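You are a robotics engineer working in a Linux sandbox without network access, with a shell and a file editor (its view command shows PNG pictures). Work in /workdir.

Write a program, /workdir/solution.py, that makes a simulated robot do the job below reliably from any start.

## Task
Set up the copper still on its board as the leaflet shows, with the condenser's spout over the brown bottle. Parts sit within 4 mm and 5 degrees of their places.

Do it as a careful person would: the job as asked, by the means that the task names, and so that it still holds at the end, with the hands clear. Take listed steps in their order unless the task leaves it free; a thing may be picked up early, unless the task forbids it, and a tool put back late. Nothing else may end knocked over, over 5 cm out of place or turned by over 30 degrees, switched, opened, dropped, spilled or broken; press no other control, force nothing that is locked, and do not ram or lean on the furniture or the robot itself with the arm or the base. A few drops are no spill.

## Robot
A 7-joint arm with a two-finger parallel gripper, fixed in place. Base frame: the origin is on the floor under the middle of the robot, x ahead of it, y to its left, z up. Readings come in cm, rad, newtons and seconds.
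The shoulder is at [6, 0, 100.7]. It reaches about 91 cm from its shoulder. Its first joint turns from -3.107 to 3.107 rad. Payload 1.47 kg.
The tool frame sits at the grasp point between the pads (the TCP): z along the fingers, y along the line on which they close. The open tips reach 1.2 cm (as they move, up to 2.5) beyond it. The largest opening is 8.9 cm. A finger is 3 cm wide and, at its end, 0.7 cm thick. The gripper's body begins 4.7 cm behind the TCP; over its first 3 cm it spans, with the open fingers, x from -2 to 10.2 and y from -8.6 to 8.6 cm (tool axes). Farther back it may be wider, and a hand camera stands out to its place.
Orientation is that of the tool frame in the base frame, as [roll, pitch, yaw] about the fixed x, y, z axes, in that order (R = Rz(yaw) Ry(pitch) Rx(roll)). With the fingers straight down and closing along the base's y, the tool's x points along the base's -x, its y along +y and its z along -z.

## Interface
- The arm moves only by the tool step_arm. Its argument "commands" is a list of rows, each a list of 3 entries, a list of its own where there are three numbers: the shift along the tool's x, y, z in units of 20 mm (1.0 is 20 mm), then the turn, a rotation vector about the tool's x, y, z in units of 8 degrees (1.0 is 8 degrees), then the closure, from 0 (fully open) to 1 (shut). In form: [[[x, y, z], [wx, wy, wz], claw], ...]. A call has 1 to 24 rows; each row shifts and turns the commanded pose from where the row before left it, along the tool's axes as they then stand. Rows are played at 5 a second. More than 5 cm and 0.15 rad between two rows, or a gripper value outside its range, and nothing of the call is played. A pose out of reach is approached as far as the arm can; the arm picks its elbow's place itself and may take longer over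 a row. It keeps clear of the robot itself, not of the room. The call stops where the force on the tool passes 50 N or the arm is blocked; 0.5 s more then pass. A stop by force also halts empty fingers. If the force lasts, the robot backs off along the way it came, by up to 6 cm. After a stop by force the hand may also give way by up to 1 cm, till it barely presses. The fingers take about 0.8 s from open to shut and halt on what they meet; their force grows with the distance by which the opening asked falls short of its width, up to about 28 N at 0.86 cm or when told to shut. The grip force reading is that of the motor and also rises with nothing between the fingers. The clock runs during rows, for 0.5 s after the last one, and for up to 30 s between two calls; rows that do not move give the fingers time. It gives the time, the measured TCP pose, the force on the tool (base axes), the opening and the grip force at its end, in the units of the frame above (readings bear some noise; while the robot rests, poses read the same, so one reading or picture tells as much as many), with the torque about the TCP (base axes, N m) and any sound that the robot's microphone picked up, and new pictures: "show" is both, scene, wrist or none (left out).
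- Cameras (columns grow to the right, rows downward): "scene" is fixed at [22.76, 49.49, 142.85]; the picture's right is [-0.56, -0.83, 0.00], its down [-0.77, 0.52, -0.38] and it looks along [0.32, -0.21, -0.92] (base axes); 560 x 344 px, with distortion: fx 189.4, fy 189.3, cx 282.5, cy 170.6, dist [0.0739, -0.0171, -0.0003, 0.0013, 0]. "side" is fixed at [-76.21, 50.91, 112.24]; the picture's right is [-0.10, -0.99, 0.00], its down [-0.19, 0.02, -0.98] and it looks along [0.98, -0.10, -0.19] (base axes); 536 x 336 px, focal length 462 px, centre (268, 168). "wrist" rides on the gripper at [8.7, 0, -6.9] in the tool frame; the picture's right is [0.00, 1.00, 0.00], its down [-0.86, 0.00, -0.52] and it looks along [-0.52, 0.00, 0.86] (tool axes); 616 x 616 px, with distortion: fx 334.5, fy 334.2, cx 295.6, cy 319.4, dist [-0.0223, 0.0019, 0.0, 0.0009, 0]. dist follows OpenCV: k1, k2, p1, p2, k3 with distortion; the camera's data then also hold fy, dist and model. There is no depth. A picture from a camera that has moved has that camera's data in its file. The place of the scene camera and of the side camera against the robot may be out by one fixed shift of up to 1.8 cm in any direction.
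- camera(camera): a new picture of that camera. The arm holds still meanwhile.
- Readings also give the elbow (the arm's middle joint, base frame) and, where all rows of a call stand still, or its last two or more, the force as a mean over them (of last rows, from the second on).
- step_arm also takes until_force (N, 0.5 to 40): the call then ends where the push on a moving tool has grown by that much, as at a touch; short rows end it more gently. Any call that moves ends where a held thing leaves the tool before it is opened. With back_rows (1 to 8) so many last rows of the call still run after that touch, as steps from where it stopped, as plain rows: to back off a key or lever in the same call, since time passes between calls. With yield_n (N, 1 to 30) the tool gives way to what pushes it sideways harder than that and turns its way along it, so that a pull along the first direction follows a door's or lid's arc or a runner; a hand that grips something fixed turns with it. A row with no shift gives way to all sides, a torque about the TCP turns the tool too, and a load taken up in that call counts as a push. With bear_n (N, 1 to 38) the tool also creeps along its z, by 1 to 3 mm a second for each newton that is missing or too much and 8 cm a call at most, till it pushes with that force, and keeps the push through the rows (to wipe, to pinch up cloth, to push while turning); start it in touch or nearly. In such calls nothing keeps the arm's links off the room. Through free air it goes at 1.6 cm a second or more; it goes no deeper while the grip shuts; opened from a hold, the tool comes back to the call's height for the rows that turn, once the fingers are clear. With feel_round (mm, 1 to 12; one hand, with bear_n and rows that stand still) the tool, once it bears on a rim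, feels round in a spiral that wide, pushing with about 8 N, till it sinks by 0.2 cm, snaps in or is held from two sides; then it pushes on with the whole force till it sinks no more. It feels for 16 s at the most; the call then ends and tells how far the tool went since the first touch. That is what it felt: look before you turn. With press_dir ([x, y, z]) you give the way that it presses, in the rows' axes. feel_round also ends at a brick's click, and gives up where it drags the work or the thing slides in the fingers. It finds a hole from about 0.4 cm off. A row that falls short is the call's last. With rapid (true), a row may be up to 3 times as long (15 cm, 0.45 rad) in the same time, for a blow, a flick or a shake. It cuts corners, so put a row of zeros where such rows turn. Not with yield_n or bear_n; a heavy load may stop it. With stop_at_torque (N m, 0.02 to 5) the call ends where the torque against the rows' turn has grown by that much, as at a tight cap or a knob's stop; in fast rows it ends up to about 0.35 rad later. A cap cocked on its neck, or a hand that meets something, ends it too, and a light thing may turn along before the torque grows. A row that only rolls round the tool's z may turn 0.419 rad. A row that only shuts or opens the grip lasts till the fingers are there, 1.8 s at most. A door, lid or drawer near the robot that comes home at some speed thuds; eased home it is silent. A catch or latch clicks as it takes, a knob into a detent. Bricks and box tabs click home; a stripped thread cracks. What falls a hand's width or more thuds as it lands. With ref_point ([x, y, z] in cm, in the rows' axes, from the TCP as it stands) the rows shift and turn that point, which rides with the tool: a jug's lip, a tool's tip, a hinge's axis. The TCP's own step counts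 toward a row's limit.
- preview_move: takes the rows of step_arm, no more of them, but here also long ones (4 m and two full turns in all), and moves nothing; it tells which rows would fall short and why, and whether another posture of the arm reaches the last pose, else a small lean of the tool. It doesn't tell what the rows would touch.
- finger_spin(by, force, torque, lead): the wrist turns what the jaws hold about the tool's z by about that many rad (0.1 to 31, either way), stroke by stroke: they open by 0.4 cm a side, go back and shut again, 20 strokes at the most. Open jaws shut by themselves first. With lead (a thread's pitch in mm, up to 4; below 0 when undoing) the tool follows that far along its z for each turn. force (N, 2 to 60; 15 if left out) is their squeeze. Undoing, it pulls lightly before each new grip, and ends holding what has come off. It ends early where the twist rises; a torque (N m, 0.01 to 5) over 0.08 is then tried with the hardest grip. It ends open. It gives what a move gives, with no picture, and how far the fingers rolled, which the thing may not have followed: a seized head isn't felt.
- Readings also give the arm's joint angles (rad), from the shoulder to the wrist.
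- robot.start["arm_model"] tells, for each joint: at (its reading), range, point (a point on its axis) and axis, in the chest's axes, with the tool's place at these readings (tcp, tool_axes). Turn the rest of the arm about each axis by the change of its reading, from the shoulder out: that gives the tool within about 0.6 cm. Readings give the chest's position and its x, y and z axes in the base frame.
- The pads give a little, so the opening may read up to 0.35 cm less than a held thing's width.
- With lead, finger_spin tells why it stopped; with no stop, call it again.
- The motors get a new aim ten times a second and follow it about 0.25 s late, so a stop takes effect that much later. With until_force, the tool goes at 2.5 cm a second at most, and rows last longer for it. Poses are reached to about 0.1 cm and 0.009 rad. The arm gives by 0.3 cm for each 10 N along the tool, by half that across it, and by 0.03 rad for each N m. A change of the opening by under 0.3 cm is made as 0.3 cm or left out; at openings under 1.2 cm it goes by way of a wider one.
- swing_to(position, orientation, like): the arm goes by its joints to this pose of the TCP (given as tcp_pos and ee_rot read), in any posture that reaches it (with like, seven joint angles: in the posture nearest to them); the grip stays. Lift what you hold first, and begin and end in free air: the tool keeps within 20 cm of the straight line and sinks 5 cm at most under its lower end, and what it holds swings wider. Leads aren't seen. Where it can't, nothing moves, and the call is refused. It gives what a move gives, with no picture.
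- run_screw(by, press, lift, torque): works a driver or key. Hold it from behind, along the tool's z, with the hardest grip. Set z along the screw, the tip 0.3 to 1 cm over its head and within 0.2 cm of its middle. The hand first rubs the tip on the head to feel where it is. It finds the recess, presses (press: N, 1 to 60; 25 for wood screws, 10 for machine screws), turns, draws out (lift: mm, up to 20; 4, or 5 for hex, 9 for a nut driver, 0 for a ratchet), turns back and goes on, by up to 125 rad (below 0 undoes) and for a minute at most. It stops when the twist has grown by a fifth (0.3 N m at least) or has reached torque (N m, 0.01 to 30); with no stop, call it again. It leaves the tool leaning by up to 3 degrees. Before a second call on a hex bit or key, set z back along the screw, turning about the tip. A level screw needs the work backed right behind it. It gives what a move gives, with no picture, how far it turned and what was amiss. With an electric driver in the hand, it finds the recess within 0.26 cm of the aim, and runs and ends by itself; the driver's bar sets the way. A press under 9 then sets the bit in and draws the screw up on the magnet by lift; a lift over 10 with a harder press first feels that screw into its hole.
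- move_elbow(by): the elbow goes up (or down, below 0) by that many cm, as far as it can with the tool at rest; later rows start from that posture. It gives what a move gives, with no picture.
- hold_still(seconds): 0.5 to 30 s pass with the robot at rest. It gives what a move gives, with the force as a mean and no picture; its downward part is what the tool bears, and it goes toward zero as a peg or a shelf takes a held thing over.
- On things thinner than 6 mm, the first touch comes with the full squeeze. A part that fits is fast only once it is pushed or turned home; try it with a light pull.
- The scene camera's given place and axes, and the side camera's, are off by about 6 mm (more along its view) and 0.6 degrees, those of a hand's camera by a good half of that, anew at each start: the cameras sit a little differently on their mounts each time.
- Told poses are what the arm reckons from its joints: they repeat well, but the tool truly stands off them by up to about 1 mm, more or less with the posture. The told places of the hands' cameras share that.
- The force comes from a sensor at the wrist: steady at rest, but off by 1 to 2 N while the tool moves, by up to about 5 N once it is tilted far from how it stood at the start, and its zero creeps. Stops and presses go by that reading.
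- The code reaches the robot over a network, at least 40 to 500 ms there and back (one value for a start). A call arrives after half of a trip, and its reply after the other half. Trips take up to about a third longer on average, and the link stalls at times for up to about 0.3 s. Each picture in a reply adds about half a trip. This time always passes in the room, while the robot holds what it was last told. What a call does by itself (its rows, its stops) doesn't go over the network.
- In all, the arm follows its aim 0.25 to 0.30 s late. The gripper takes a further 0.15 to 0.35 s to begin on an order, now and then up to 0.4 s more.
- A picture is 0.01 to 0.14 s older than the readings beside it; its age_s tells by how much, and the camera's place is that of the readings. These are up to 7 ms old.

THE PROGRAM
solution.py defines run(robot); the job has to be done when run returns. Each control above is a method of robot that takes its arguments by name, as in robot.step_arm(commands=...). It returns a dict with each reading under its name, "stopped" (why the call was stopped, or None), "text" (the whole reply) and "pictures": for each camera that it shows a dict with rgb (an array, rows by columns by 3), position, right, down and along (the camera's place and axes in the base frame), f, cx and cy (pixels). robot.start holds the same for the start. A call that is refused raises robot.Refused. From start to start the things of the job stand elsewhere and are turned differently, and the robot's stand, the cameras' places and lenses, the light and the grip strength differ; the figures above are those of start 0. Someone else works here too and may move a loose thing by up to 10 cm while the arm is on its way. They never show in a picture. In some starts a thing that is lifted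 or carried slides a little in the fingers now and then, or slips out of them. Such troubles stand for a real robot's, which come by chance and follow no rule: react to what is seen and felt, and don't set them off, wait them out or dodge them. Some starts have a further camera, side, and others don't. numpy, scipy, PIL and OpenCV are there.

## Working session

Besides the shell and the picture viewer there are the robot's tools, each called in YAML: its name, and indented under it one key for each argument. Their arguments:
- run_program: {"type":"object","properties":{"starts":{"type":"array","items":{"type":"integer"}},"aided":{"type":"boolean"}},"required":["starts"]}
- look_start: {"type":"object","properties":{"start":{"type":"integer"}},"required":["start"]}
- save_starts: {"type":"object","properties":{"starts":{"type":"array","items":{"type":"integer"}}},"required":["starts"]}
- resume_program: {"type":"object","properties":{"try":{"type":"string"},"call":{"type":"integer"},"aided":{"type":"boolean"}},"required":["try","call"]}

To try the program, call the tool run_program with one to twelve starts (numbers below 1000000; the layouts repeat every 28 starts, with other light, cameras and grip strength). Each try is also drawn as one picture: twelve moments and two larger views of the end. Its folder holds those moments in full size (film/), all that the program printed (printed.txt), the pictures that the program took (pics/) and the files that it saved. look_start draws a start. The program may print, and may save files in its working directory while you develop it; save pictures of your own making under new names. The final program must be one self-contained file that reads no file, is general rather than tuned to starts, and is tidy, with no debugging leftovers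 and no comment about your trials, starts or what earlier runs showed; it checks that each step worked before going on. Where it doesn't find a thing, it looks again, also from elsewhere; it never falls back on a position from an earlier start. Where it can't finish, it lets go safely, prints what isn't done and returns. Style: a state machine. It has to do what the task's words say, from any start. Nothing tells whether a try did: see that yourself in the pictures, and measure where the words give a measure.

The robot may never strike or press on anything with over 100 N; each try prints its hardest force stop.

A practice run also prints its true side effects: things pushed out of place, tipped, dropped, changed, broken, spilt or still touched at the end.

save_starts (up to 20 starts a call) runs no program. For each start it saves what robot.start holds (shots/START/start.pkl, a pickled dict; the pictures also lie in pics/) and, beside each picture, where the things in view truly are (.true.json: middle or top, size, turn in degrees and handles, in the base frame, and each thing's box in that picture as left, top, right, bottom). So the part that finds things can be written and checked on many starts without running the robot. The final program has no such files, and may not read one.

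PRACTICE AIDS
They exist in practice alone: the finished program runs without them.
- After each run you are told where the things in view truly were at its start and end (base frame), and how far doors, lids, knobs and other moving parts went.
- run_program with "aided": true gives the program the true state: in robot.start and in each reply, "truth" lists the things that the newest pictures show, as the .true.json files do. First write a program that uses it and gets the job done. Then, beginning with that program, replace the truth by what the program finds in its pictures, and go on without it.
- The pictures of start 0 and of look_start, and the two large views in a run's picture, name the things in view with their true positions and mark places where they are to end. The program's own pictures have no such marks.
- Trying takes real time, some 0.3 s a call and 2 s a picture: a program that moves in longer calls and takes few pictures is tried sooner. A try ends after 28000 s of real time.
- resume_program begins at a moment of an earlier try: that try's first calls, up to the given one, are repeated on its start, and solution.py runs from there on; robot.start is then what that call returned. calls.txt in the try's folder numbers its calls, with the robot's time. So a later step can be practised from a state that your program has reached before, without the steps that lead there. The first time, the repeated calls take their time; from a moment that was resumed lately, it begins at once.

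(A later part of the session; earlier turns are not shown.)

```bash
cd /workdir; cat src/55_bench.py src/40_fit.py
```

```text
# ---------------------------------------------------------------------------
# What is known of the table
# ---------------------------------------------------------------------------

# How far a fit may shift along, and turn about, x, y and z.
STANDING = (0.5, 0.5, 0, 0, 0, 0)
STANDING_KEYED = (0.5, 0.5, 0, 0, 0, 0.08)
PERCHED = (0.3, 0.3, 0.3, 0, 0, 0.03)
TUMBLED = (0.5, 0.5, 0.5, 0.15, 0.15, 0.15)
IN_HAND = (0.1, 0.03, 0.1, 0.003, 0.02, 0.003)
UNMOVED = (0.03, 0.03, 0.03, 0, 0, 0)
# How well a fit has to match the pictures.
SURE, LIKELY, DOUBTFUL = 0.38, 0.28, 0.2
OUTLINED = 0.24  # by its edges alone, as in deep shade
PLAY = 0.08  # how far a part may be set off the middle of its base
FALLEN = rad(25)


def fit_board(rough, views):
    turned = [Thing(BOARD, rough.pose @ Pose.upright((0, 0, 0), turn)) for turn in rad(np.arange(-7.5, 8, 1.5))]
    fits = [refine(board, views, (1, 1, 0.7, 0, 0, 0.04)) for board in slide(turned, views, (), (1.4, 1.4, 1.8))[:4]]
    return max(fits, key=lambda board: match(board, views))


def find_board(views, height, around):
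    """The board's pose, or None."""
    evidence = Evidence(views, Pose(around * [1, 1, 0] + vec(-60, -60, height)), (120, 120, 11.5), 0.9)
    boards = [fit_board(board, views) for board in evidence.standing(BOARD, 0, 60, 3)]
    best = max(boards, key=lambda board: match(board, views), default=None)
    return best.pose if best and match(best, views) > SURE else None


def clarity(fit, views, others):
    return edge_match(fit, views, others)[0] * np.sqrt(colour_match(fit, views, others))


def support(fit, views, others):
    """How much of the pictures a fit accounts for; for telling fits of the same thing apart."""
    length = sum(len(visible_contour(view, fit, others)[0]) for view in views)
    return length * max(edge_match(fit, views, others)[0] - 0.05, 0) * np.sqrt(colour_match(fit, views, others))


def slid(thing, view, downs, others, loose):
    """The best fit of a thing in the fingers that may have slid one of the ways down; if loose, swung too."""
    hand = view.tool
    pivot, turns = hand(UP * finger_reach(view.width)), rad([-10, -5, 0, 5, 10] if loose else [0])
    swung = [thing.pose.turned(rotation(hand.R[:, 1] * turn), pivot) for turn in turns]
    fits = []
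    for down, far in itertools.product(downs, np.arange(0, 1.9, 0.3)):
        rough = [Thing(thing.shape, pose.shifted(far * down)) for pose in swung]
        best = slide(rough, [view], others, (0.5 if loose else 0.2, 0, 0.2), hand.R)[0]
        fits.append(refine(best, [view], IN_HAND, others, hand.R))
    return max(fits, key=lambda fit: clarity(fit, [view], others))


def shown(fit, views, others):
    """Whether the views bear out a fit of a thing that is expected there."""
    return match(fit, views, others) > DOUBTFUL or edge_match(fit, views, others)[0] > OUTLINED


def settle(rough, views, others, table):
    """The best fit that comes of rough guesses at one place; an upright one in case of doubt."""
    def worth(fit):
        return support(fit, views, others) * (not fit.sinks_into(table))

    others = [other for other in others if other.distance(rough[0].centre, 20.0) < 20]
    views = best_views(rough[0], views, others, 6)
    rough = sorted(slide(rough, views[:3], others, (0.9, 0.9, 0.9)), key=lambda thing: thing.sinks_into(table - 0.3))
    fit = max((refine(refine(thing, views, TUMBLED, others), views, TUMBLED, others) for thing in rough[:6]), key=worth)
    if fit.pose.lean > FALLEN:
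        return fit
    righted = Thing(fit.shape, fit.pose.turned(turn_onto(fit.pose.axis, UP), fit.centre))
    righted = snap(righted, views, PERCHED, others, (0.6, 0.6, 0.3))
    return fit if worth(fit) > 1.1 * worth(righted) else righted


def grounded(shape, R):
    """The pose in which the shape, turned that way, rests over the origin."""
    return Pose(-R @ shape.centre * [1, 1, 0] - UP * (shape.skin @ R[2]).min(), R)


def with_spout(body, views, others):
    """The cup whose body is given, turned so that its spout lies where the views show it."""
    poses = [body.pose @ Pose.upright((0, 0, 0), yaw) for yaw in rad(np.arange(0, 360, 6))]
    tints = [colour_match(Thing(SPOUT, pose), views, [body, *others]) for pose in poses]
    poses = [poses[i] @ Pose.upright((0, 0, 0), yaw) for i in np.argsort(tints)[-3:] for yaw in rad([-2, 0, 2])]
    return Thing(CUP, max(poses, key=lambda pose: match(Thing(SPOUT, pose), views, [body, *others])))


class Bench:
    """The board, what stands round it, and the parts whose places are known."""

    def __init__(self, frame):
        self.things = {}
        self.fixed = set(FITTINGS)  # what is in its place for good
        self.shaken = {"thermometer"}  # parts that may not stand upright
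        self.cluttered = True  # whether unknown things may stand on the table
        self.set_board(frame)
        self.set_leaflet(frame @ Pose((6, -10, 0), rotation(vec(0, LEAFLET_LEAN, 0))))

    def set_board(self, frame):
        self.frame, self.table = frame, frame.p[2]
        self.things.update({name: Thing(shape, frame @ Pose(at)) for name, (shape, at) in FITTINGS.items()})

    def set_leaflet(self, pose):
        self.things.update(leaflet=Thing(LEAFLET, pose), foot=Thing(LEAFLET_FOOT, Pose.upright(pose.p, pose.yaw)))

    def others(self, *names):
        return [thing for name, thing in self.things.items() if name not in names]

    def obstacles(self, *names):
        ground = CLUTTER if self.cluttered else TABLE
        return self.others(*names) + [Thing(ground, self.frame), Thing(SURROUNDINGS, self.frame)]

    def missing(self):
        return [part for part in PARTS.values() if part.name not in self.things]

    def loose(self):
        return [name for name in PARTS if name not in self.fixed]

    def bases(self, part):
        return ("head", "coil") if part.shape is PIPE else (part.base,)

    def place(self, part):
        """Where the part belongs, given where its base stands."""
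        base = self.things[part.base].pose
        if part.shape is PIPE:
            head, coil = (self.things[name].pose(UP * self.things[name].shape.height) for name in self.bases(part))
            yaw = np.arctan2(*(coil - head)[1::-1])
            middle = (head + coil) / 2 * [1, 1, 0] + UP * (base.p[2] + part.seat)
            return Pose.upright(middle - level(yaw, PIPE_SPAN / 2), yaw)
        if part.shape is DIAL:
            return Pose.upright(base(WELL + UP * part.seat))
        root, foot = part.base, base(UP * part.seat)
        while root in PARTS:
            root = PARTS[root].base
        off = (self.things[root].pose.p - foot) * [1, 1, 0]  # the play in each joint serves to keep the stack plumb
        return Pose.upright(foot + unit(off) * min(norm(off), PLAY), self.frame.yaw - np.pi / 2)

    def in_place(self, part, leeway=rad(4)):
        pose, place = self.things[part.name].pose, self.place(part)
        off, turn = pose.p - place.p, abs(wrap(pose.yaw - place.yaw)) * part.shape.keyed
        return norm(off[:2]) < 0.55 and abs(off[2]) < 0.4 and pose.lean < rad(5) and turn < leeway

    def with_part(self, name, pose):
        bench = copy.copy(self)
        bench.things = {**self.things, name: Thing(PARTS[name].shape, pose)}
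        return bench

    def with_placed(self, names):
        """The bench as it will be with these parts in their places."""
        return reduce(lambda bench, name: bench.with_part(name, bench.place(PARTS[name])), names, self)

    def at_turn_of(self, name):
        return self.with_placed(self.loose()[:self.loose().index(name)])

    def free_spots(self, part, robot):
        """Points on the table where the part can wait without being in the way, the best first."""
        spots = self.frame(list(itertools.product(np.arange(-17, 14, 2.5), np.arange(-31, 32, 2.5), [0])))
        above = spots[:, None] + UP * vec(1.5, 5, 9, 15, 23)[:, None]
        around = self.others(part.name) + self.with_placed(PARTS).others() + [Thing(SURROUNDINGS, self.frame)]
        room = np.min([thing.distance(above, 13.0).min(1) for thing in around], 0)
        to_edge = np.abs(self.frame.local(spots)[:, None, :2] - TABLE.bounds.box[:, :2]).min((1, 2))
        room = np.minimum(room, to_edge + 5)
        order = np.argsort(0.15 * np.abs(norm((spots - robot)[:, :2]) - 52) - room)
        return [spots[i] for i in order if room[i] > norm(part.shape.skin - part.shape.centre).max() + 0.5]

    def stands(self, part, robot):
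        """Poses in which the part can wait upright."""
        if part.name in RACKED:
            return [self.things["rack"].pose @ pose for pose in RACKED[part.name]]
        return [Pose(spot) for spot in self.free_spots(part, robot)[:13:4]]

    def shifts(self, part, pose, robot):
        """Poses in which the part can wait the same way up as now."""
        return [Pose.upright(spot, turn) @ grounded(part.shape, pose.R)
                for spot in self.free_spots(part, robot)[:13:4] for turn in rad([0, 50, -50])]

    def berths(self, part, pose, robot):
        """Poses in which the part, now at that pose, can wait on its side; first those crosswise to the robot."""
        lying = grounded(part.shape, rotation(vec(np.copysign(part.lies, pose.R[2, 1]), 0, 0)))
        spots = self.free_spots(part, robot)[:13:4]
        return [Pose.upright(spot, np.arctan2(*(robot - spot)[1::-1]) - np.arctan2(*lying.axis[1::-1]) + turn) @ lying
                for turns in rad([[-90, 90, -130], [-45, 45, 0]]) for spot in spots for turn in turns]

    def measure_fixtures(self, views):
        board = fit_board(Thing(BOARD, self.frame), views)
        self.set_board(board.pose)
        self.set_leaflet(snap(self.things["leaflet"], views, (0.5, 0.5, 0, 0, 0, 0.03), [board],
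                              span=(3, 7, 0), turns=rad(np.arange(-5, 6))).pose)

    def refitted(self, name, views):
        """The known thing fitted to new views, or None if they don't show it near its place."""
        thing, others = self.things[name], self.others(name)
        slack = TUMBLED if not thing.upright else STANDING_KEYED if thing.shape.keyed else STANDING
        fit = snap(thing, views, slack, others, (0.5, 0.5, 0))
        return fit if shown(fit, views, others) else None

    def relocated(self, name, views):
        """As refitted, for views from several sides and a part that may have come to rest askew or on something."""
        thing, others = self.things[name], self.others(name)
        turns = [np.zeros(3)] + [level(way, lean) for way in rad(np.arange(0, 360, 45)) for lean in rad([10, 20])]
        rough = [Thing(thing.shape, thing.pose.turned(rotation(thing.pose.R @ turn), thing.centre)) for turn in turns]
        fit, plain = settle(rough, views, others, self.table), self.refitted(name, views)
        if plain and support(fit, views, others) < 1.1 * support(plain, views, others):
            return plain
        return fit if shown(fit, views, others) else None

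    def gone(self, names, views):
        """Those of the things that the views should show but don't."""
        showing = {name: [view for view in views if share_in_sight(self.things[name], view, self.others(name)) > 0.7]
                   for name in names if name in self.things}
        return [name for name, own in showing.items() if own and not self.refitted(name, own)]

    def standing_guesses(self, part, evidence, views):
        """Fits of an upright part where the evidence is best, and at its place."""
        known, shape = self.others(), CUP_BODY if part.shape is CUP else part.shape
        if shape is PIPE:
            fits = [snap(thing, views, STANDING_KEYED, self.hiding(thing), turns=rad([-3, 0, 3]))
                    for thing in evidence.standing(PIPE, -RACK.bounds.box[0, 2], 60, 3)]
        else:
            rough = evidence.standing(shape, 0, 1, 6)
            rough += [thing for thing in evidence.standing(shape, PLANK.height, 1, 6)
                      if self.things["plank"].distance(thing.pose.p, 1.0) < 0.3]
            fits = [snap(thing, views, STANDING, known) for thing in rough]
        if all(name in self.fixed for name in self.bases(part)):
            fits.append(snap(Thing(shape, self.place(part)), views, STANDING, known, span=(0.3, 0.3, 0)))
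        return fits

    def any_guesses(self, part, evidence, views):
        """Fits of a part that may also lie, lean or rest on something; one for each place."""
        others, found = self.others(), []
        fits = [settle(rough, views, others, self.table)
                for rough in evidence.tumbled(CUP_BODY if part.shape is CUP else part.shape, 3)]
        fits += self.standing_guesses(part, evidence, views)
        for fit in sorted(fits, key=lambda fit: -support(fit, views, self.hiding(fit)) * (1 + 0.1 * fit.upright)):
            if all(norm(fit.centre - other.centre) > 2.5 for other in found):
                found.append(fit)
        return found

    def hiding(self, guess):
        """What may hide a guess from view."""
        return self.others() + [Thing(RACK, guess.pose)] * (guess.shape is PIPE and "rack" not in self.things)

    def evidence(self, views, near):
        """What the views show besides the known things, all over the table or near a point."""
        low, high = TABLE.bounds.box[:, :2] + [[0.5], [-0.5]]
        if near is not None:
            middle = np.clip(self.frame.local(near)[:2], low, high)
            low, high = np.maximum(low, middle - 11), np.minimum(high, middle + 11)
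        views = [view.without(*self.others("plank", "big ring", "small ring")) for view in views]
        return Evidence(views, self.frame @ Pose((*low, 0)), (*(high - low), 12.5), 0.6)

    def taken(self, thing):
        """Whether a loose part is known to stand at the thing's place."""
        return any(name in PARTS and name not in self.fixed and other.shape is not STOVE
                   and norm((thing.centre - other.centre)[:2]) < 2.2 for name, other in self.things.items())

    def overlaps(self, thing):
        skin = thing.pose(thing.shape.skin)
        return (self.taken(thing) or thing.sinks_into(self.table)
                or any(np.mean(other.distance(skin, 0.0) < -0.3) > 0.15 for other in self.others()))

    def accept(self, part, thing, views):
        if thing.shape is STOVE and thing.pose.lean > rad(135):  # it looks the same either way up
            thing = Thing(STOVE, thing.pose @ from_below(STOVE.height))
        self.things[part.name] = with_spout(thing, views, self.others()) if thing.shape is CUP_BODY else thing
        if part.shape is PIPE and "rack" not in self.things:
            self.things["rack"] = Thing(RACK, thing.pose)

    def search(self, views, needed=SURE, near=None):
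        """Look for the missing parts, first standing, then fallen. Returns the doubtful finds, the best first."""
        options = []
        for last in (False, False, True):
            parts = [part for part in self.missing() if last or part.name not in self.shaken]
            evidence, guesses = parts and self.evidence(views, near), self.any_guesses if last else self.standing_guesses
            options = [(match(thing, views, self.hiding(thing)), part, thing)
                       for part in parts for thing in guesses(part, evidence, views)]
            options.sort(key=lambda option: -option[0])
            for score, part, thing in options:
                if score > needed and part.name not in self.things and not self.overlaps(thing):
                    self.accept(part, thing, views)
        return [(part, thing) for score, part, thing in options
                if score > DOUBTFUL and part.name not in self.things and not self.overlaps(thing)]


# ---------------------------------------------------------------------------
# Fitting shapes to pictures
# ---------------------------------------------------------------------------

@dataclass
class Thing:
    shape: Shape
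    pose: Pose

    @property
    def centre(self):
        return self.pose(self.shape.centre)

    @property
    def upright(self):
        return self.pose.lean < rad(1)

    def sinks_into(self, table):
        return self.pose(self.shape.skin)[:, 2].min() < table - 0.6

    def hides(self, points, eye):
        return self.shape.hides(self.pose.local(points), self.pose.local(eye))

    def distance(self, points, within):
        return self.shape.distance(self.pose.local(points), within)


def in_sight(view, points, others):
    seen = view.shows(view.project(points))
    for other in others:
        if seen.any():
            seen[seen] = ~other.hides(points[seen], view.pose.p)
    return seen


def visible_contour(view, thing, others=()):
    """The contour points that the view should show, in the thing's frame, and their normals in the picture."""
    points, tangents = thing.shape.contour(thing.pose.local(view.pose.p))
    seen = in_sight(view, thing.pose(points), others)
    points, tangents = points[seen], tangents[seen]
    along = unit(view.project(thing.pose(points + 0.02 * tangents)) - view.project(thing.pose(points)))
    return points, along[:, ::-1] * [1, -1]


def moved(pose, change, pivot):
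    """A pose shifted by change[:3] and turned about pivot by change[3:]."""
    return pose.turned(rotation(change[3:]), pivot).shifted(change[:3])


def refine(thing, views, slack, others=(), axes=np.eye(3)):
    """Draw a thing's contour onto the edges nearby.

    slack tells how far it may shift along and turn about each of the axes."""
    spread = np.kron(np.eye(2), axes) * np.asarray(slack, float)
    contours = [(view, *visible_contour(view, thing, others)) for view in views]
    contours = [contour for contour in contours if len(contour[1]) >= 8]
    amount, pose = np.zeros(6), thing.pose
    for reach in (5, 3, 3, 2, 2) if contours else ():
        equations = []
        for view, points, normal in contours:
            placed = pose(points)
            uv = view.project(placed)
            push = np.stack([np.sum((view.project(placed + 0.01 * e) - uv) * normal, 1) for e in np.eye(3)], 1) / 0.01
            equations.append((np.c_[push, np.cross(placed - thing.centre, push)] @ spread,
                              *view.nearest_edge(uv, normal, reach)))
        rows, offsets, clear = (np.concatenate(column) for column in zip(*equations))
        step = np.zeros(6)
        for _ in range(4):
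            trust = 0.3 * clear ** 2 / (1 + ((offsets - rows @ step) / (0.35 * reach)) ** 2)
            step = np.linalg.solve(rows.T @ (rows * trust[:, None]) + np.eye(6), rows.T @ (trust * offsets) - amount)
        amount += step
        pose = moved(thing.pose, spread @ amount, thing.centre)
    return Thing(thing.shape, pose)
```

```bash
cd /workdir; cat src/50_find.py src/60_arm.py src/70_plan.py
```

```text
# ---------------------------------------------------------------------------
# Finding things
# ---------------------------------------------------------------------------

def edge_match(thing, views, others=(), shifts=np.zeros((1, 3))):
    """How well the thing's contour lies on edges, for each shift of the thing."""
    total, count = np.zeros(len(shifts)), 12
    for view in views:
        points, normal = visible_contour(view, thing, others)
        stride = 1 + len(points) * len(shifts) // 150000
        direction = np.round(np.arctan2(normal[::stride, 1], normal[::stride, 0]) * BINS / np.pi).astype(int) % BINS
        pixels = view.pixel(view.project(thing.pose(points[::stride]) + shifts[:, None]))
        total += stride * view.edges()[direction, pixels].sum(1) / 127
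        count += len(points)
    return total / count


def colour_match(thing, views, others=()):
    """How much of the thing's visible face has its own colours."""
    total, count = 0.0, 4.0
    for view in views:
        points, materials, area = thing.shape.face(thing.pose.local(view.pose.p))
        points = thing.pose(points)
        area = area * in_sight(view, points, others)
        total += area @ view.colours()[view.pixel(view.project(points)), materials]
        count += area.sum()
    return total / count


def match(thing, views, others=()):
    return float(np.sqrt(max(edge_match(thing, views, others)[0], 0) * colour_match(thing, views, others)))


def slide(things, views, others, span, axes=np.eye(3)):
    """Each thing shifted within span to where its contour matches best; the best match first."""
    pixel = min(norm(view.pose.p - things[0].centre) / view.K[0, 0] for view in views)
    step = max(2.2 * pixel, max(span) / (6 if min(span) else 20))
    shifts = np.array(list(itertools.product(*[step * np.arange(-int(half / step), int(half / step) + 1)
                                               for half in span]))) @ axes.T
    scores = np.array([edge_match(thing, views, others, shifts) for thing in things])
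    return [Thing(things[i].shape, things[i].pose.shifted(shifts[scores[i].argmax()]))
            for i in np.argsort(-scores.max(1))]


def snap(thing, views, slack, others=(), span=(1.0, 1.0, 0), turns=(0,), axes=np.eye(3), about=UP):
    """Shift a thing within span and turn it to where its contour matches best, then refine it."""
    turned = [Thing(thing.shape, thing.pose.turned(rotation(about * turn), thing.centre)) for turn in turns]
    return refine(slide(turned, views, others, span, axes)[0], views, slack, others, axes=axes)


def share_in_sight(thing, view, others):
    whole = len(thing.shape.contour(thing.pose.local(view.pose.p))[0])
    return len(visible_contour(view, thing, others)[0]) / max(whole, 1)


def best_views(thing, views, others, count):
    """The views that show most of the thing, and largest."""
    return sorted(views, key=lambda view: -share_in_sight(thing, view, others) / norm(view.pose.p - thing.centre))[:count]


def attitudes(shape):
    """Rotations that cover all the ways in which the shape can be turned."""
    step = rad(9 if shape is PIPE else 15)
    spins = np.arange(40) * step if shape is PIPE else [0]
    angles = [(spin, lean, yaw) for lean in np.arange(0, np.pi + 0.01, step) for spin in spins
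              for yaw in np.linspace(0, 2 * np.pi, 1 + int(2 * np.pi * abs(np.sin(lean)) / step), endpoint=False)]
    return Rotation.from_euler("zyz", angles).as_matrix()


class Evidence:
    """Cells in a box above the table, and how much each looks like each material from all sides."""

    def __init__(self, views, frame, size, cell):
        self.frame, self.cell = frame, cell  # the frame lies in a lower corner of the box
        cells = frame(np.stack(np.meshgrid(*[np.arange(0, side, cell) for side in size], indexing="ij"), -1))
        total, count = np.float32(0.5 * np.log(0.1)), 0.5
        for view in views:
            uv = view.project(cells)
            seen = view.shows(uv)[..., None]
            total = total + np.log(view.colours()[view.pixel(uv)].astype(np.float32) + 0.1) * seen
            count = count + seen
        likeness = (np.exp(total / count) - 0.1) * np.clip(count / 2 - 0.25, 0, 1) ** 2
        self.likeness = np.ascontiguousarray(likeness.transpose(3, 0, 1, 2), np.float32)

    @staticmethod
    def probes(shape, lowest):
        """Points that should have the shape's colours (weight above 0) and points round it that should not.

        lowest tells how far the surface at such a point may face down."""
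        rows = []
        for material in np.unique(shape.materials):
            own = np.flatnonzero((shape.materials == material) & (shape.normals[:, 2] >= lowest))
            chosen = np.random.default_rng(0).permutation(own)[:50]
            points, normals = shape.skin[chosen], shape.normals[chosen]
            halo = points + 1.4 * normals
            for group, weight in ((points - 0.2 * normals, 1.0), (halo[shape.distance(halo, 1.0) > 0.9], -0.5)):
                rows += [(*point, material, weight * np.sqrt(len(own)) / len(chosen)) for point in group]
        rows = np.array(rows, np.float32)
        return rows[:, :3], rows[:, 3].astype(int), rows[:, 4] / np.maximum(rows[:, 4], 0).sum()

    def padded(self, shape):
        """The likenesses with more cells all round, enough to hold the shape, and how many those are."""
        rim = int((norm(np.ptp(shape.bounds.box, axis=0)) + 2) / self.cell) + 1
        wider = np.pad(self.likeness, [(0, 0), (rim, rim), (rim, rim), (0, 0)], mode="edge")
        return np.pad(wider, [(0, 0)] * 3 + [(rim, rim)]), rim

    def standing(self, shape, height, spins, count):
        """The likeliest things of that shape that stand upright at that height."""
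        (padded, rim), (rows, columns, _) = self.padded(shape), self.likeness.shape[1:]
        points, materials, weights = self.probes(shape, -0.5)
        poses, scores = [Pose.upright(UP * height, 2 * np.pi * i / spins) for i in range(spins)], []
        for pose in poses:
            cells = np.round(pose(points) / self.cell).astype(int) + rim
            scores.append(sum(weight * padded[material, i:i + rows, j:j + columns, k]
                              for (i, j, k), material, weight in zip(cells.tolist(), materials, weights)))
        scores, found, reach = np.array(scores), [], int(np.ceil(1.6 / self.cell))
        least = max(0.3 * scores.max(), 0.02)
        while len(found) < count and scores.max() > least:
            r, i, j = np.unravel_index(scores.argmax(), scores.shape)
            found.append(Thing(shape, self.frame @ poses[r].shifted(self.cell * vec(i, j, 0))))
            alike = [shape is not BOARD or abs(wrap(pose.yaw - poses[r].yaw)) < rad(30) for pose in poses]
            scores[alike, max(i - reach, 0):i + reach + 1, max(j - reach, 0):j + reach + 1] = 0
        return found

    def tumbled(self, shape, count):
        """For each of the likeliest places, the likeliest things of that shape in any attitude."""
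        (padded, rim), size = self.padded(shape), np.ptp(shape.bounds.box, axis=0) / self.cell
        points, materials, weights = self.probes(shape, -1.0)
        anchor, turns = vec(6.05, 0, 7.55) if shape is PIPE else shape.centre, attitudes(shape)
        strides = np.array(padded.strides) // padded.itemsize
        steps = (np.round((points - anchor) @ turns.transpose(0, 2, 1) / self.cell).astype(int) + rim) @ strides[1:]
        steps += materials * strides[0]
        lowest = ((shape.skin - anchor) @ turns[:, 2].T).min(0)
        tint = np.tensordot(np.bincount(materials, np.maximum(weights, 0), len(PALETTE)), self.likeness, 1)
        inner, outer = (gaussian_filter(tint, share * size.min(), mode="nearest") for share in (0.25, 0.7))
        blobs = (inner - 1.4 * outer).ravel()
        cells, groups = np.indices(tint.shape).reshape(3, -1).T, []
        for _ in range(2 * count):
            near = np.flatnonzero(norm(cells - cells[blobs.argmax()]) < 0.5 * norm(size) + 1)
            spots = cells[near[np.argsort(-blobs[near])[:80 if shape is PIPE else 250]]]
            blobs[near] = -1
            scores = np.array([padded.take(steps + spot @ strides[1:]) @ weights for spot in spots])
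            scores[self.cell * spots[:, 2:] + lowest < -1.2] = 0  # it would reach into the table
            best = np.argsort(-scores.max(0))[:70]
            poses = [self.frame @ Pose(self.cell * spots[scores[:, i].argmax()], turns[i]) @ Pose(-anchor) for i in best]
            groups.append((scores.max(), [Thing(shape, pose) for pose in poses]))
        groups.sort(key=lambda group: -group[0])
        return [things for score, things in groups[:count] if score > max(0.3 * groups[0][0], 0.02)]


# ---------------------------------------------------------------------------
# The arm
# ---------------------------------------------------------------------------

FINGERS_DOWN = np.diag([1.0, -1.0, -1.0])


def hand_pose(point, heading, tilt=0.0, roll=0.0):
    """The camera's side of the hand faces heading, and the fingers lean that way by tilt."""
    return Pose(point, rotation(UP * heading) @ rotation(vec(0, -tilt, 0)) @ rotation(vec(roll, 0, 0)) @ FINGERS_DOWN)


def hand_angles(pose):
    """Heading, tilt and roll of a hand pose."""
    R = pose.R
    return vec(np.arctan2(R[1, 0], R[0, 0]), np.arcsin(np.clip(R[2, 0], -1, 1)), np.arctan2(-R[2, 1], -R[2, 2]))


def hand_balls(width):
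    """The hand as balls (x, y, z, radius) in the tool frame; the fingers' corners have no radius."""
    half, tip = width / 2, finger_reach(width)
    balls = [(9.35, 0, -8.0, 2.1), (6.8, 0, -9.6, 1.6), (-3.8, 0, -9.8, 2.0), (-3.8, 0, -12.6, 2.0)]
    balls += [(x, y, z, 1.15) for x in (-1.2, 1.2) for y in (-3.7, -1.25, 1.25, 3.7) for z in (-5.7, -7.4)]
    balls += [(*level(angle, 3.4)[:2], -9.7, 1.8) for angle in rad(np.arange(0, 360, 36))]
    balls += [(0, 0, z, 5.2) for z in (-13, -16, -19, -22, -25)]
    base, knuckle, body = vec(half + 0.6, tip - 4.4), vec(4.1 + 0.8 * half, -4 - 0.5 * half), vec(3.2, -8.5)
    links = [base, (2 * base + knuckle) / 3, (base + 2 * knuckle) / 3, knuckle, (knuckle + body) / 2]
    for side in (-1, 1):
        balls += [(x, side * (half + y), tip - z, 0) for x in (-1.5, -0.5, 0.5, 1.5)
                  for y, z in ((0, 0), (0.7, 0), (0, 1.1), (1.3, 1.1), (0, 2.3), (1.4, 2.3), (0, 3.5), (1.55, 3.5))]
        balls += [(x, side * y, z, 1.2) for x in (-0.8, 0.8) for y, z in links]
    return np.array(balls)


class Kinematics:
    """The arm's joints, with the elbow kept straight above the line to the wrist."""

    MOVING = [0, 1, 3, 4, 5, 6]
    LINK_RADIUS = 6.0

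    def __init__(self, start):
        model = start["arm_model"]
        chest = Pose(start["chest position"], np.array(start["chest axes"]).T)
        self.at, self.range = np.array(model["at"]), np.array(model["range"])
        self.points = chest(model["point"])
        self.axes = unit(np.array(model["axis"]) @ chest.R.T)
        self.tool = chest @ Pose(model["tcp"], np.array(model["tool_axes"]).T)
        self.shoulder = self.points[1]
        self.stretch = norm(self.points[3] - self.shoulder) + norm(self.points[5] - self.points[3])

    def azimuth(self, point):
        return np.arctan2(point[..., 1] - self.shoulder[1], point[..., 0] - self.shoulder[0])

    def around(self, azimuth, radius, height):
        return self.shoulder * [1, 1, 0] + level(azimuth, radius) + UP * height

    def forward(self, joints):
        """For rows of joint angles: the TCP, the tool's axes, and each joint's point and axis."""
        R, p = np.tile(np.eye(3), (len(joints), 1, 1)), np.zeros((len(joints), 3))
        points, axes = [], []
        for point, axis, angle in zip(self.points, self.axes, (joints - self.at).T):
            points.append(R @ point + p)
            axes.append(R @ axis)
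            K = np.cross(np.eye(3), axis)
            R = R @ (np.eye(3) + np.sin(angle)[:, None, None] * K + (1 - np.cos(angle))[:, None, None] * (K @ K))
            p = points[-1] - R @ point
        return R @ self.tool.p + p, R @ self.tool.R, np.stack(points, 1), np.stack(axes, 1)

    def solve(self, places, frames):
        """Joint angles for tool poses, how much reach (cm) each has to spare, and points along the forearm."""
        joints = np.tile(vec(0, 0.3, 0, 1.8, 0, 1.3, 0), (len(places), 1))
        joints[:, 0] = self.azimuth(places - 25 * frames[:, :, 2])
        joints[:, 6] = wrap(joints[:, 0] - np.arctan2(frames[:, 0, 1], -frames[:, 1, 1]))
        for _ in range(14):
            p, R, points, axes = self.forward(joints)
            miss = np.c_[places - p, 20 * Rotation.from_matrix(frames @ R.transpose(0, 2, 1)).as_rotvec()]
            if norm(miss).max() < 0.02:
                break
            J = np.concatenate([np.cross(axes, p[:, None] - points), 20 * axes], 2)[:, self.MOVING]
            step = np.linalg.solve(J @ J.transpose(0, 2, 1) + np.eye(6), J @ miss[..., None])[..., 0]
            joints[:, self.MOVING] += step * np.minimum(1, 0.5 / np.abs(step).max(1, initial=1e-9))[:, None]
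        joints[:, 6] = wrap(joints[:, 6])
        spare = np.minimum.reduce([
            self.stretch - norm(points[:, 5] - self.shoulder) - 0.7,
            20 * (np.minimum(joints - self.range[:, 0], self.range[:, 1] - joints).min(1) - 0.2),
            20 * (joints[:, 5] - 0.15),
            20 * (1.4 - np.abs(joints[:, 4]))])
        forearm = points[:, 5, None] - np.arange(0, 31, 5)[:, None] * axes[:, 4, None]
        return joints, np.where(norm(miss) < 0.1, spare, -1.0), forearm

    def posture(self, pose):
        return self.solve(pose.p[None], pose.R[None])[0][0]

    def turning(self, a, b):
        """The change of the hand's angles from a to b, the way round that the last joint allows."""
        start, end, bearing = hand_angles(a), hand_angles(b), self.azimuth(np.array([a.p, b.p]))
        change = wrap(end - start)
        if abs(change[0]) > 0.3:
            change[0] = wrap(end[0] - bearing[1]) + wrap(bearing[1] - bearing[0]) - wrap(start[0] - bearing[0])
        return change

    def between(self, a, b, spacing=2.0, turn=0.12, eased=False):
        """Poses on the straight way from a to b."""
        start, change = hand_angles(a), self.turning(a, b)
        count = int(np.ceil(max(norm(b.p - a.p) / spacing, norm(change) / turn, 1e-6)))
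        pace = np.ones(count)
        if eased:
            pace = np.minimum(np.minimum(np.arange(count + 2) + 1, np.arange(count + 2, 0, -1)), 3.0)
        return [hand_pose(a.p + s * (b.p - a.p), *(start + s * change)) for s in np.cumsum(pace) / pace.sum()]


class Arm:
    """Sends moves to the robot and keeps its last readings."""

    def __init__(self, robot):
        self.robot, self.kin, self.mount = robot, Kinematics(robot.start), Mount()
        self.opening = OPEN
        self.aim = None  # the commanded pose, from which the next row counts
        self.read(robot.start)

    def read(self, reply):
        """Take in a reply; False if the robot stopped short."""
        self.pose = Pose(reply["tcp_pos"], Rotation.from_euler("xyz", reply["ee_rot"]).as_matrix())
        self.width, self.joints = reply["grip_width"], vec(*reply["joint angles"])
        self.force = norm(vec(*reply["wrist_force"]))
        if not self.aim or reply["stopped"] or "out of reach" in reply["text"] or not self.pose.near(self.aim, 1.5, 0.1):
            self.aim = self.pose
            return False
        return True

    def follow(self, poses, **options):
        """Go through the poses; False if the robot stopped short."""
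        claw = float(np.clip(1 - self.opening / OPEN, 0, 1))
        for first in range(0, len(poses), 24):
            rows = []
            for pose in poses[first:first + 24]:
                step = self.aim.inverse() @ pose
                rows.append([(step.p / 2).tolist(), (Rotation.from_matrix(step.R).as_rotvec() / rad(8)).tolist(), claw])
                self.aim = pose
            if not self.read(self.robot.step_arm(commands=rows, **options)):
                return False
        return True

    def travel(self, goal, spacing=3.5):
        """Go straight to a pose in free air; False if the hand stopped short or met something."""
        poses = [self.aim] + self.kin.between(self.aim, goal, spacing, 0.13, eased=True)
        if not self.follow(poses[1:]):
            return False
        if self.force > 8:
            self.follow(poses[-2:-7:-1])
            return False
        if not self.pose.near(goal, 0.7, 0.05):  # the robot counts from another pose than was thought
            self.aim = self.pose
            return self.follow(self.kin.between(self.aim, goal, 0.4, 0.02))
        return True

    def creep(self, goal, spacing, force):
        """Go straight and slowly; False if the hand met something."""
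        poses = self.kin.between(self.aim, goal, spacing, 0.02) + [goal]
        for end in range(len(poses) % 24 or 24, len(poses) + 1, 24):
            if not self.follow(poses[max(end - 24, 0):end], until_force=force):
                return False
            if norm(self.pose.p - self.aim.p) > 0.25 + spacing:  # a touch too light to end the call
                self.follow([self.pose])
                return False
        return True

    def swing(self, pose):
        """Go to a pose in free air by the joints, ending with the elbow up."""
        try:
            reply = self.robot.swing_to(position=pose.p.tolist(), like=self.kin.posture(pose).tolist(),
                                        orientation=Rotation.from_matrix(pose.R).as_euler("xyz").tolist())
        except self.robot.Refused:
            return False
        self.aim = pose
        return self.read(reply)

    def grip(self, opening):
        self.opening = float(np.clip(opening, 0, OPEN))
        return self.follow([self.aim])

    def look(self):
        picture = self.robot.camera(camera="wrist")["pictures"]["wrist"]
        return View(picture, self.pose, self.width, self.mount)


# ---------------------------------------------------------------------------
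# Planning
# ---------------------------------------------------------------------------

ROOMY = 3.0
CAMERA = Pose((8.7, 0, -6.9), [[0, -0.857, -0.516], [1, 0, 0], [0, -0.516, 0.857]])


def stacked(poses):
    return np.array([pose.p for pose in poses]), np.array([pose.R for pose in poses])


def backed(hand, by, slant=0.0):
    """The hand drawn back along its fingers, or at a slant to them in the plane of the pads."""
    return hand.shifted(-by * hand.R @ vec(np.sin(slant), 0, np.cos(slant)))


def clearance(points, radii, obstacles):
    """For each obstacle and each row of balls, the least gap between them, ROOMY at the most."""
    gaps = np.full((len(obstacles), *points.shape[:2]), ROOMY)
    for thing, own in zip(obstacles, gaps):
        local = thing.pose.local(points)
        near = thing.shape.bounds.distance(local) - radii < ROOMY
        if near.any():
            size = np.broadcast_to(radii, near.shape)[near]
            own[near] = thing.shape.distance(local[near], ROOMY + size.max()) - size
    return np.minimum(gaps.min(2), ROOMY)


class Planner:
    """Finds poses and ways for the hand, given as balls with what it holds, among obstacles."""

    def __init__(self, kin, balls, obstacles):
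        self.kin, self.balls, self.obstacles = kin, balls, obstacles

    def gaps(self, poses):
        places, frames = stacked(poses)
        points = places[:, None] + self.balls[:, :3] @ frames.transpose(0, 2, 1)
        return clearance(points, self.balls[:, 3], self.obstacles)

    def assess(self, poses, reserve=0.0):
        """For each pose: the gap to each obstacle (-inf if out of reach), and how awkward the posture is."""
        joints, spare, forearm = self.kin.solve(*stacked(poses))
        gaps, able = np.full((len(self.obstacles), len(poses)), -np.inf), np.flatnonzero(spare > reserve)
        if len(able):
            gaps[:, able] = np.minimum(self.gaps([poses[i] for i in able]),
                                       clearance(forearm[able], np.array(self.kin.LINK_RADIUS), self.obstacles))
        return gaps, np.maximum(1 - spare / 4, 0) + (joints[:, 6] / 2.2) ** 4 + joints[:, 4] ** 2

    def rate(self, poses, reserve=0.0):
        """For each pose: the least gap, and a cost for tight gaps and awkward postures."""
        gaps, awkward = self.assess(poses, reserve)
        return gaps.min(0), awkward + 3 * np.sum(np.maximum(1 - gaps / 2, 0) ** 3, 0)

    def may_swing(self, joints, pose):
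        """Whether the hand stays clear, and much as it points, while the joints go to their proper posture."""
        poses = [Pose(*each) for each in zip(*self.kin.forward(np.linspace(joints, self.kin.posture(pose), 12))[:2])]
        return self.gaps(poses).min() > 2.5 and max(angle_between(each.axis, pose.axis) for each in poses) < rad(30)

    def effort(self, a, b):
        return np.hypot(norm(b.p - a.p), 20 * norm(self.kin.turning(a, b))) + 4

    def side_exits(self, pose):
        """Where the way straight up is tight: the roomiest poses to the side, and those above them."""
        if self.gaps([pose.shifted(UP * rise) for rise in (4, 8, 12)]).min() >= 2:
            return []
        shifts = [level(way, far) + UP * 1.5 for way in rad(np.arange(0, 360, 30)) for far in (4, 8)]
        shifts = [shift for shift in shifts
                  if self.gaps([pose.shifted(share * shift) for share in (0.33, 0.67, 1)]).min() > 0.4]
        shifts.sort(key=lambda shift: self.rate([pose.shifted(shift + UP * rise) for rise in (0, 4, 8, 12)])[1].sum())
        return [pose.shifted(shift + UP * rise) for shift in shifts[:4] for rise in (0, 6, 12)]

    def crossroads(self, ends):
        """Poses above the ends, and drawn in toward the robot, through which a way may lead."""
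        poses = []
        for end, other in (ends, ends[::-1]):
            poses += self.side_exits(end)
            azimuth, radius = self.kin.azimuth(end.p), norm((end.p - self.kin.shoulder)[:2])
            heights = [h for h in self.kin.shoulder[2] + np.arange(-14, 17, 5) if h > end.p[2] + 2]
            poses += [backed(end, by) for by in (4, 8, 14)] + [end.shifted(UP * by) for by in (3, 7)]
            for height, drawn in itertools.product([end.p[2]] + heights, (0, 7, 16)):
                if radius - drawn > 33 or (drawn == 0 and height > end.p[2]):
                    point = self.kin.around(azimuth, radius - drawn, height)
                    poses += [Pose(point, end.R), Pose(point, other.R), hand_pose(point, azimuth, rad(15))]
        return poses

    def route(self, start, goal, margin=2.0):
        """The stops of a short way from start to goal that keeps the margin, or None."""
        nodes = [start, goal] + self.crossroads([start, goal])
        gaps = self.rate(nodes)[0]
        nodes = nodes[:2] + [node for node, gap in zip(nodes[2:], gaps[2:]) if gap >= margin]
        costs = np.array([[self.effort(a, b) if i < j else 0 for j, b in enumerate(nodes)]
                          for i, a in enumerate(nodes)])
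        tight = [(end.p, gap - 0.2) for end, gap in zip(nodes, np.maximum(gaps[:2], -15))]
        floor, checked = np.minimum(self.assess([start, goal])[0].min(1, keepdims=True) - 0.2, 0.3), set()
        for _ in range(400):
            before = dijkstra(costs, directed=False, indices=1, return_predecessors=True)[1]
            if before[0] < 0:
                break
            way = [0]
            while way[-1] != 1:
                way.append(before[way[-1]])
            for i, j in zip(way, way[1:]):
                if (i, j) not in checked:
                    poses = self.kin.between(nodes[i], nodes[j], 1.5)
                    needed = [min(margin, *(gap + 0.15 * norm(pose.p - p) for p, gap in tight)) for pose in poses]
                    if (self.assess(poses)[0] < np.maximum(needed, floor)).any():
                        costs[i, j] = costs[j, i] = 0
                        break
                    checked.add((i, j))
            else:
                return [nodes[i] for i in way[1:]]
        return None

    def vantages(self, target, distance, heading, tilt):
        """Hand poses that show the target from about that distance, the nearest to these angles first."""
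        poses, costs = [], []
        for turn, lean, scale, above in itertools.product(
                rad(np.arange(-100, 101, 20)), rad(np.arange(-15, 61, 15)), (0.85, 1, 1.2), rad([-5, 10, 25])):
            hand = hand_pose(target, heading + turn, lean)
            camera = hand @ CAMERA
            poses.append(hand.shifted(target - camera(scale * distance * vec(0, -np.sin(above), np.cos(above)))))
            costs.append(turn ** 2 + 2 * (lean - tilt) ** 2 + 8 * (scale - 1) ** 2 + 3 * (above - rad(10)) ** 2)
        gaps, awkward = self.rate(poses, 0.5)
        return [poses[i] for i in np.argsort(np.array(costs) + 0.3 * awkward) if gaps[i] >= 2.5]

    def hover(self, pose, least):
        """The pose raised by least or more, till it is clear of everything."""
        poses = [pose.shifted(UP * (least + more)) for more in np.arange(0, 6.1, 0.5)]
        gaps = np.minimum(self.rate(poses)[0], 1.8)
        return poses[int(np.argmax(gaps > gaps.max() - 0.1))]
```

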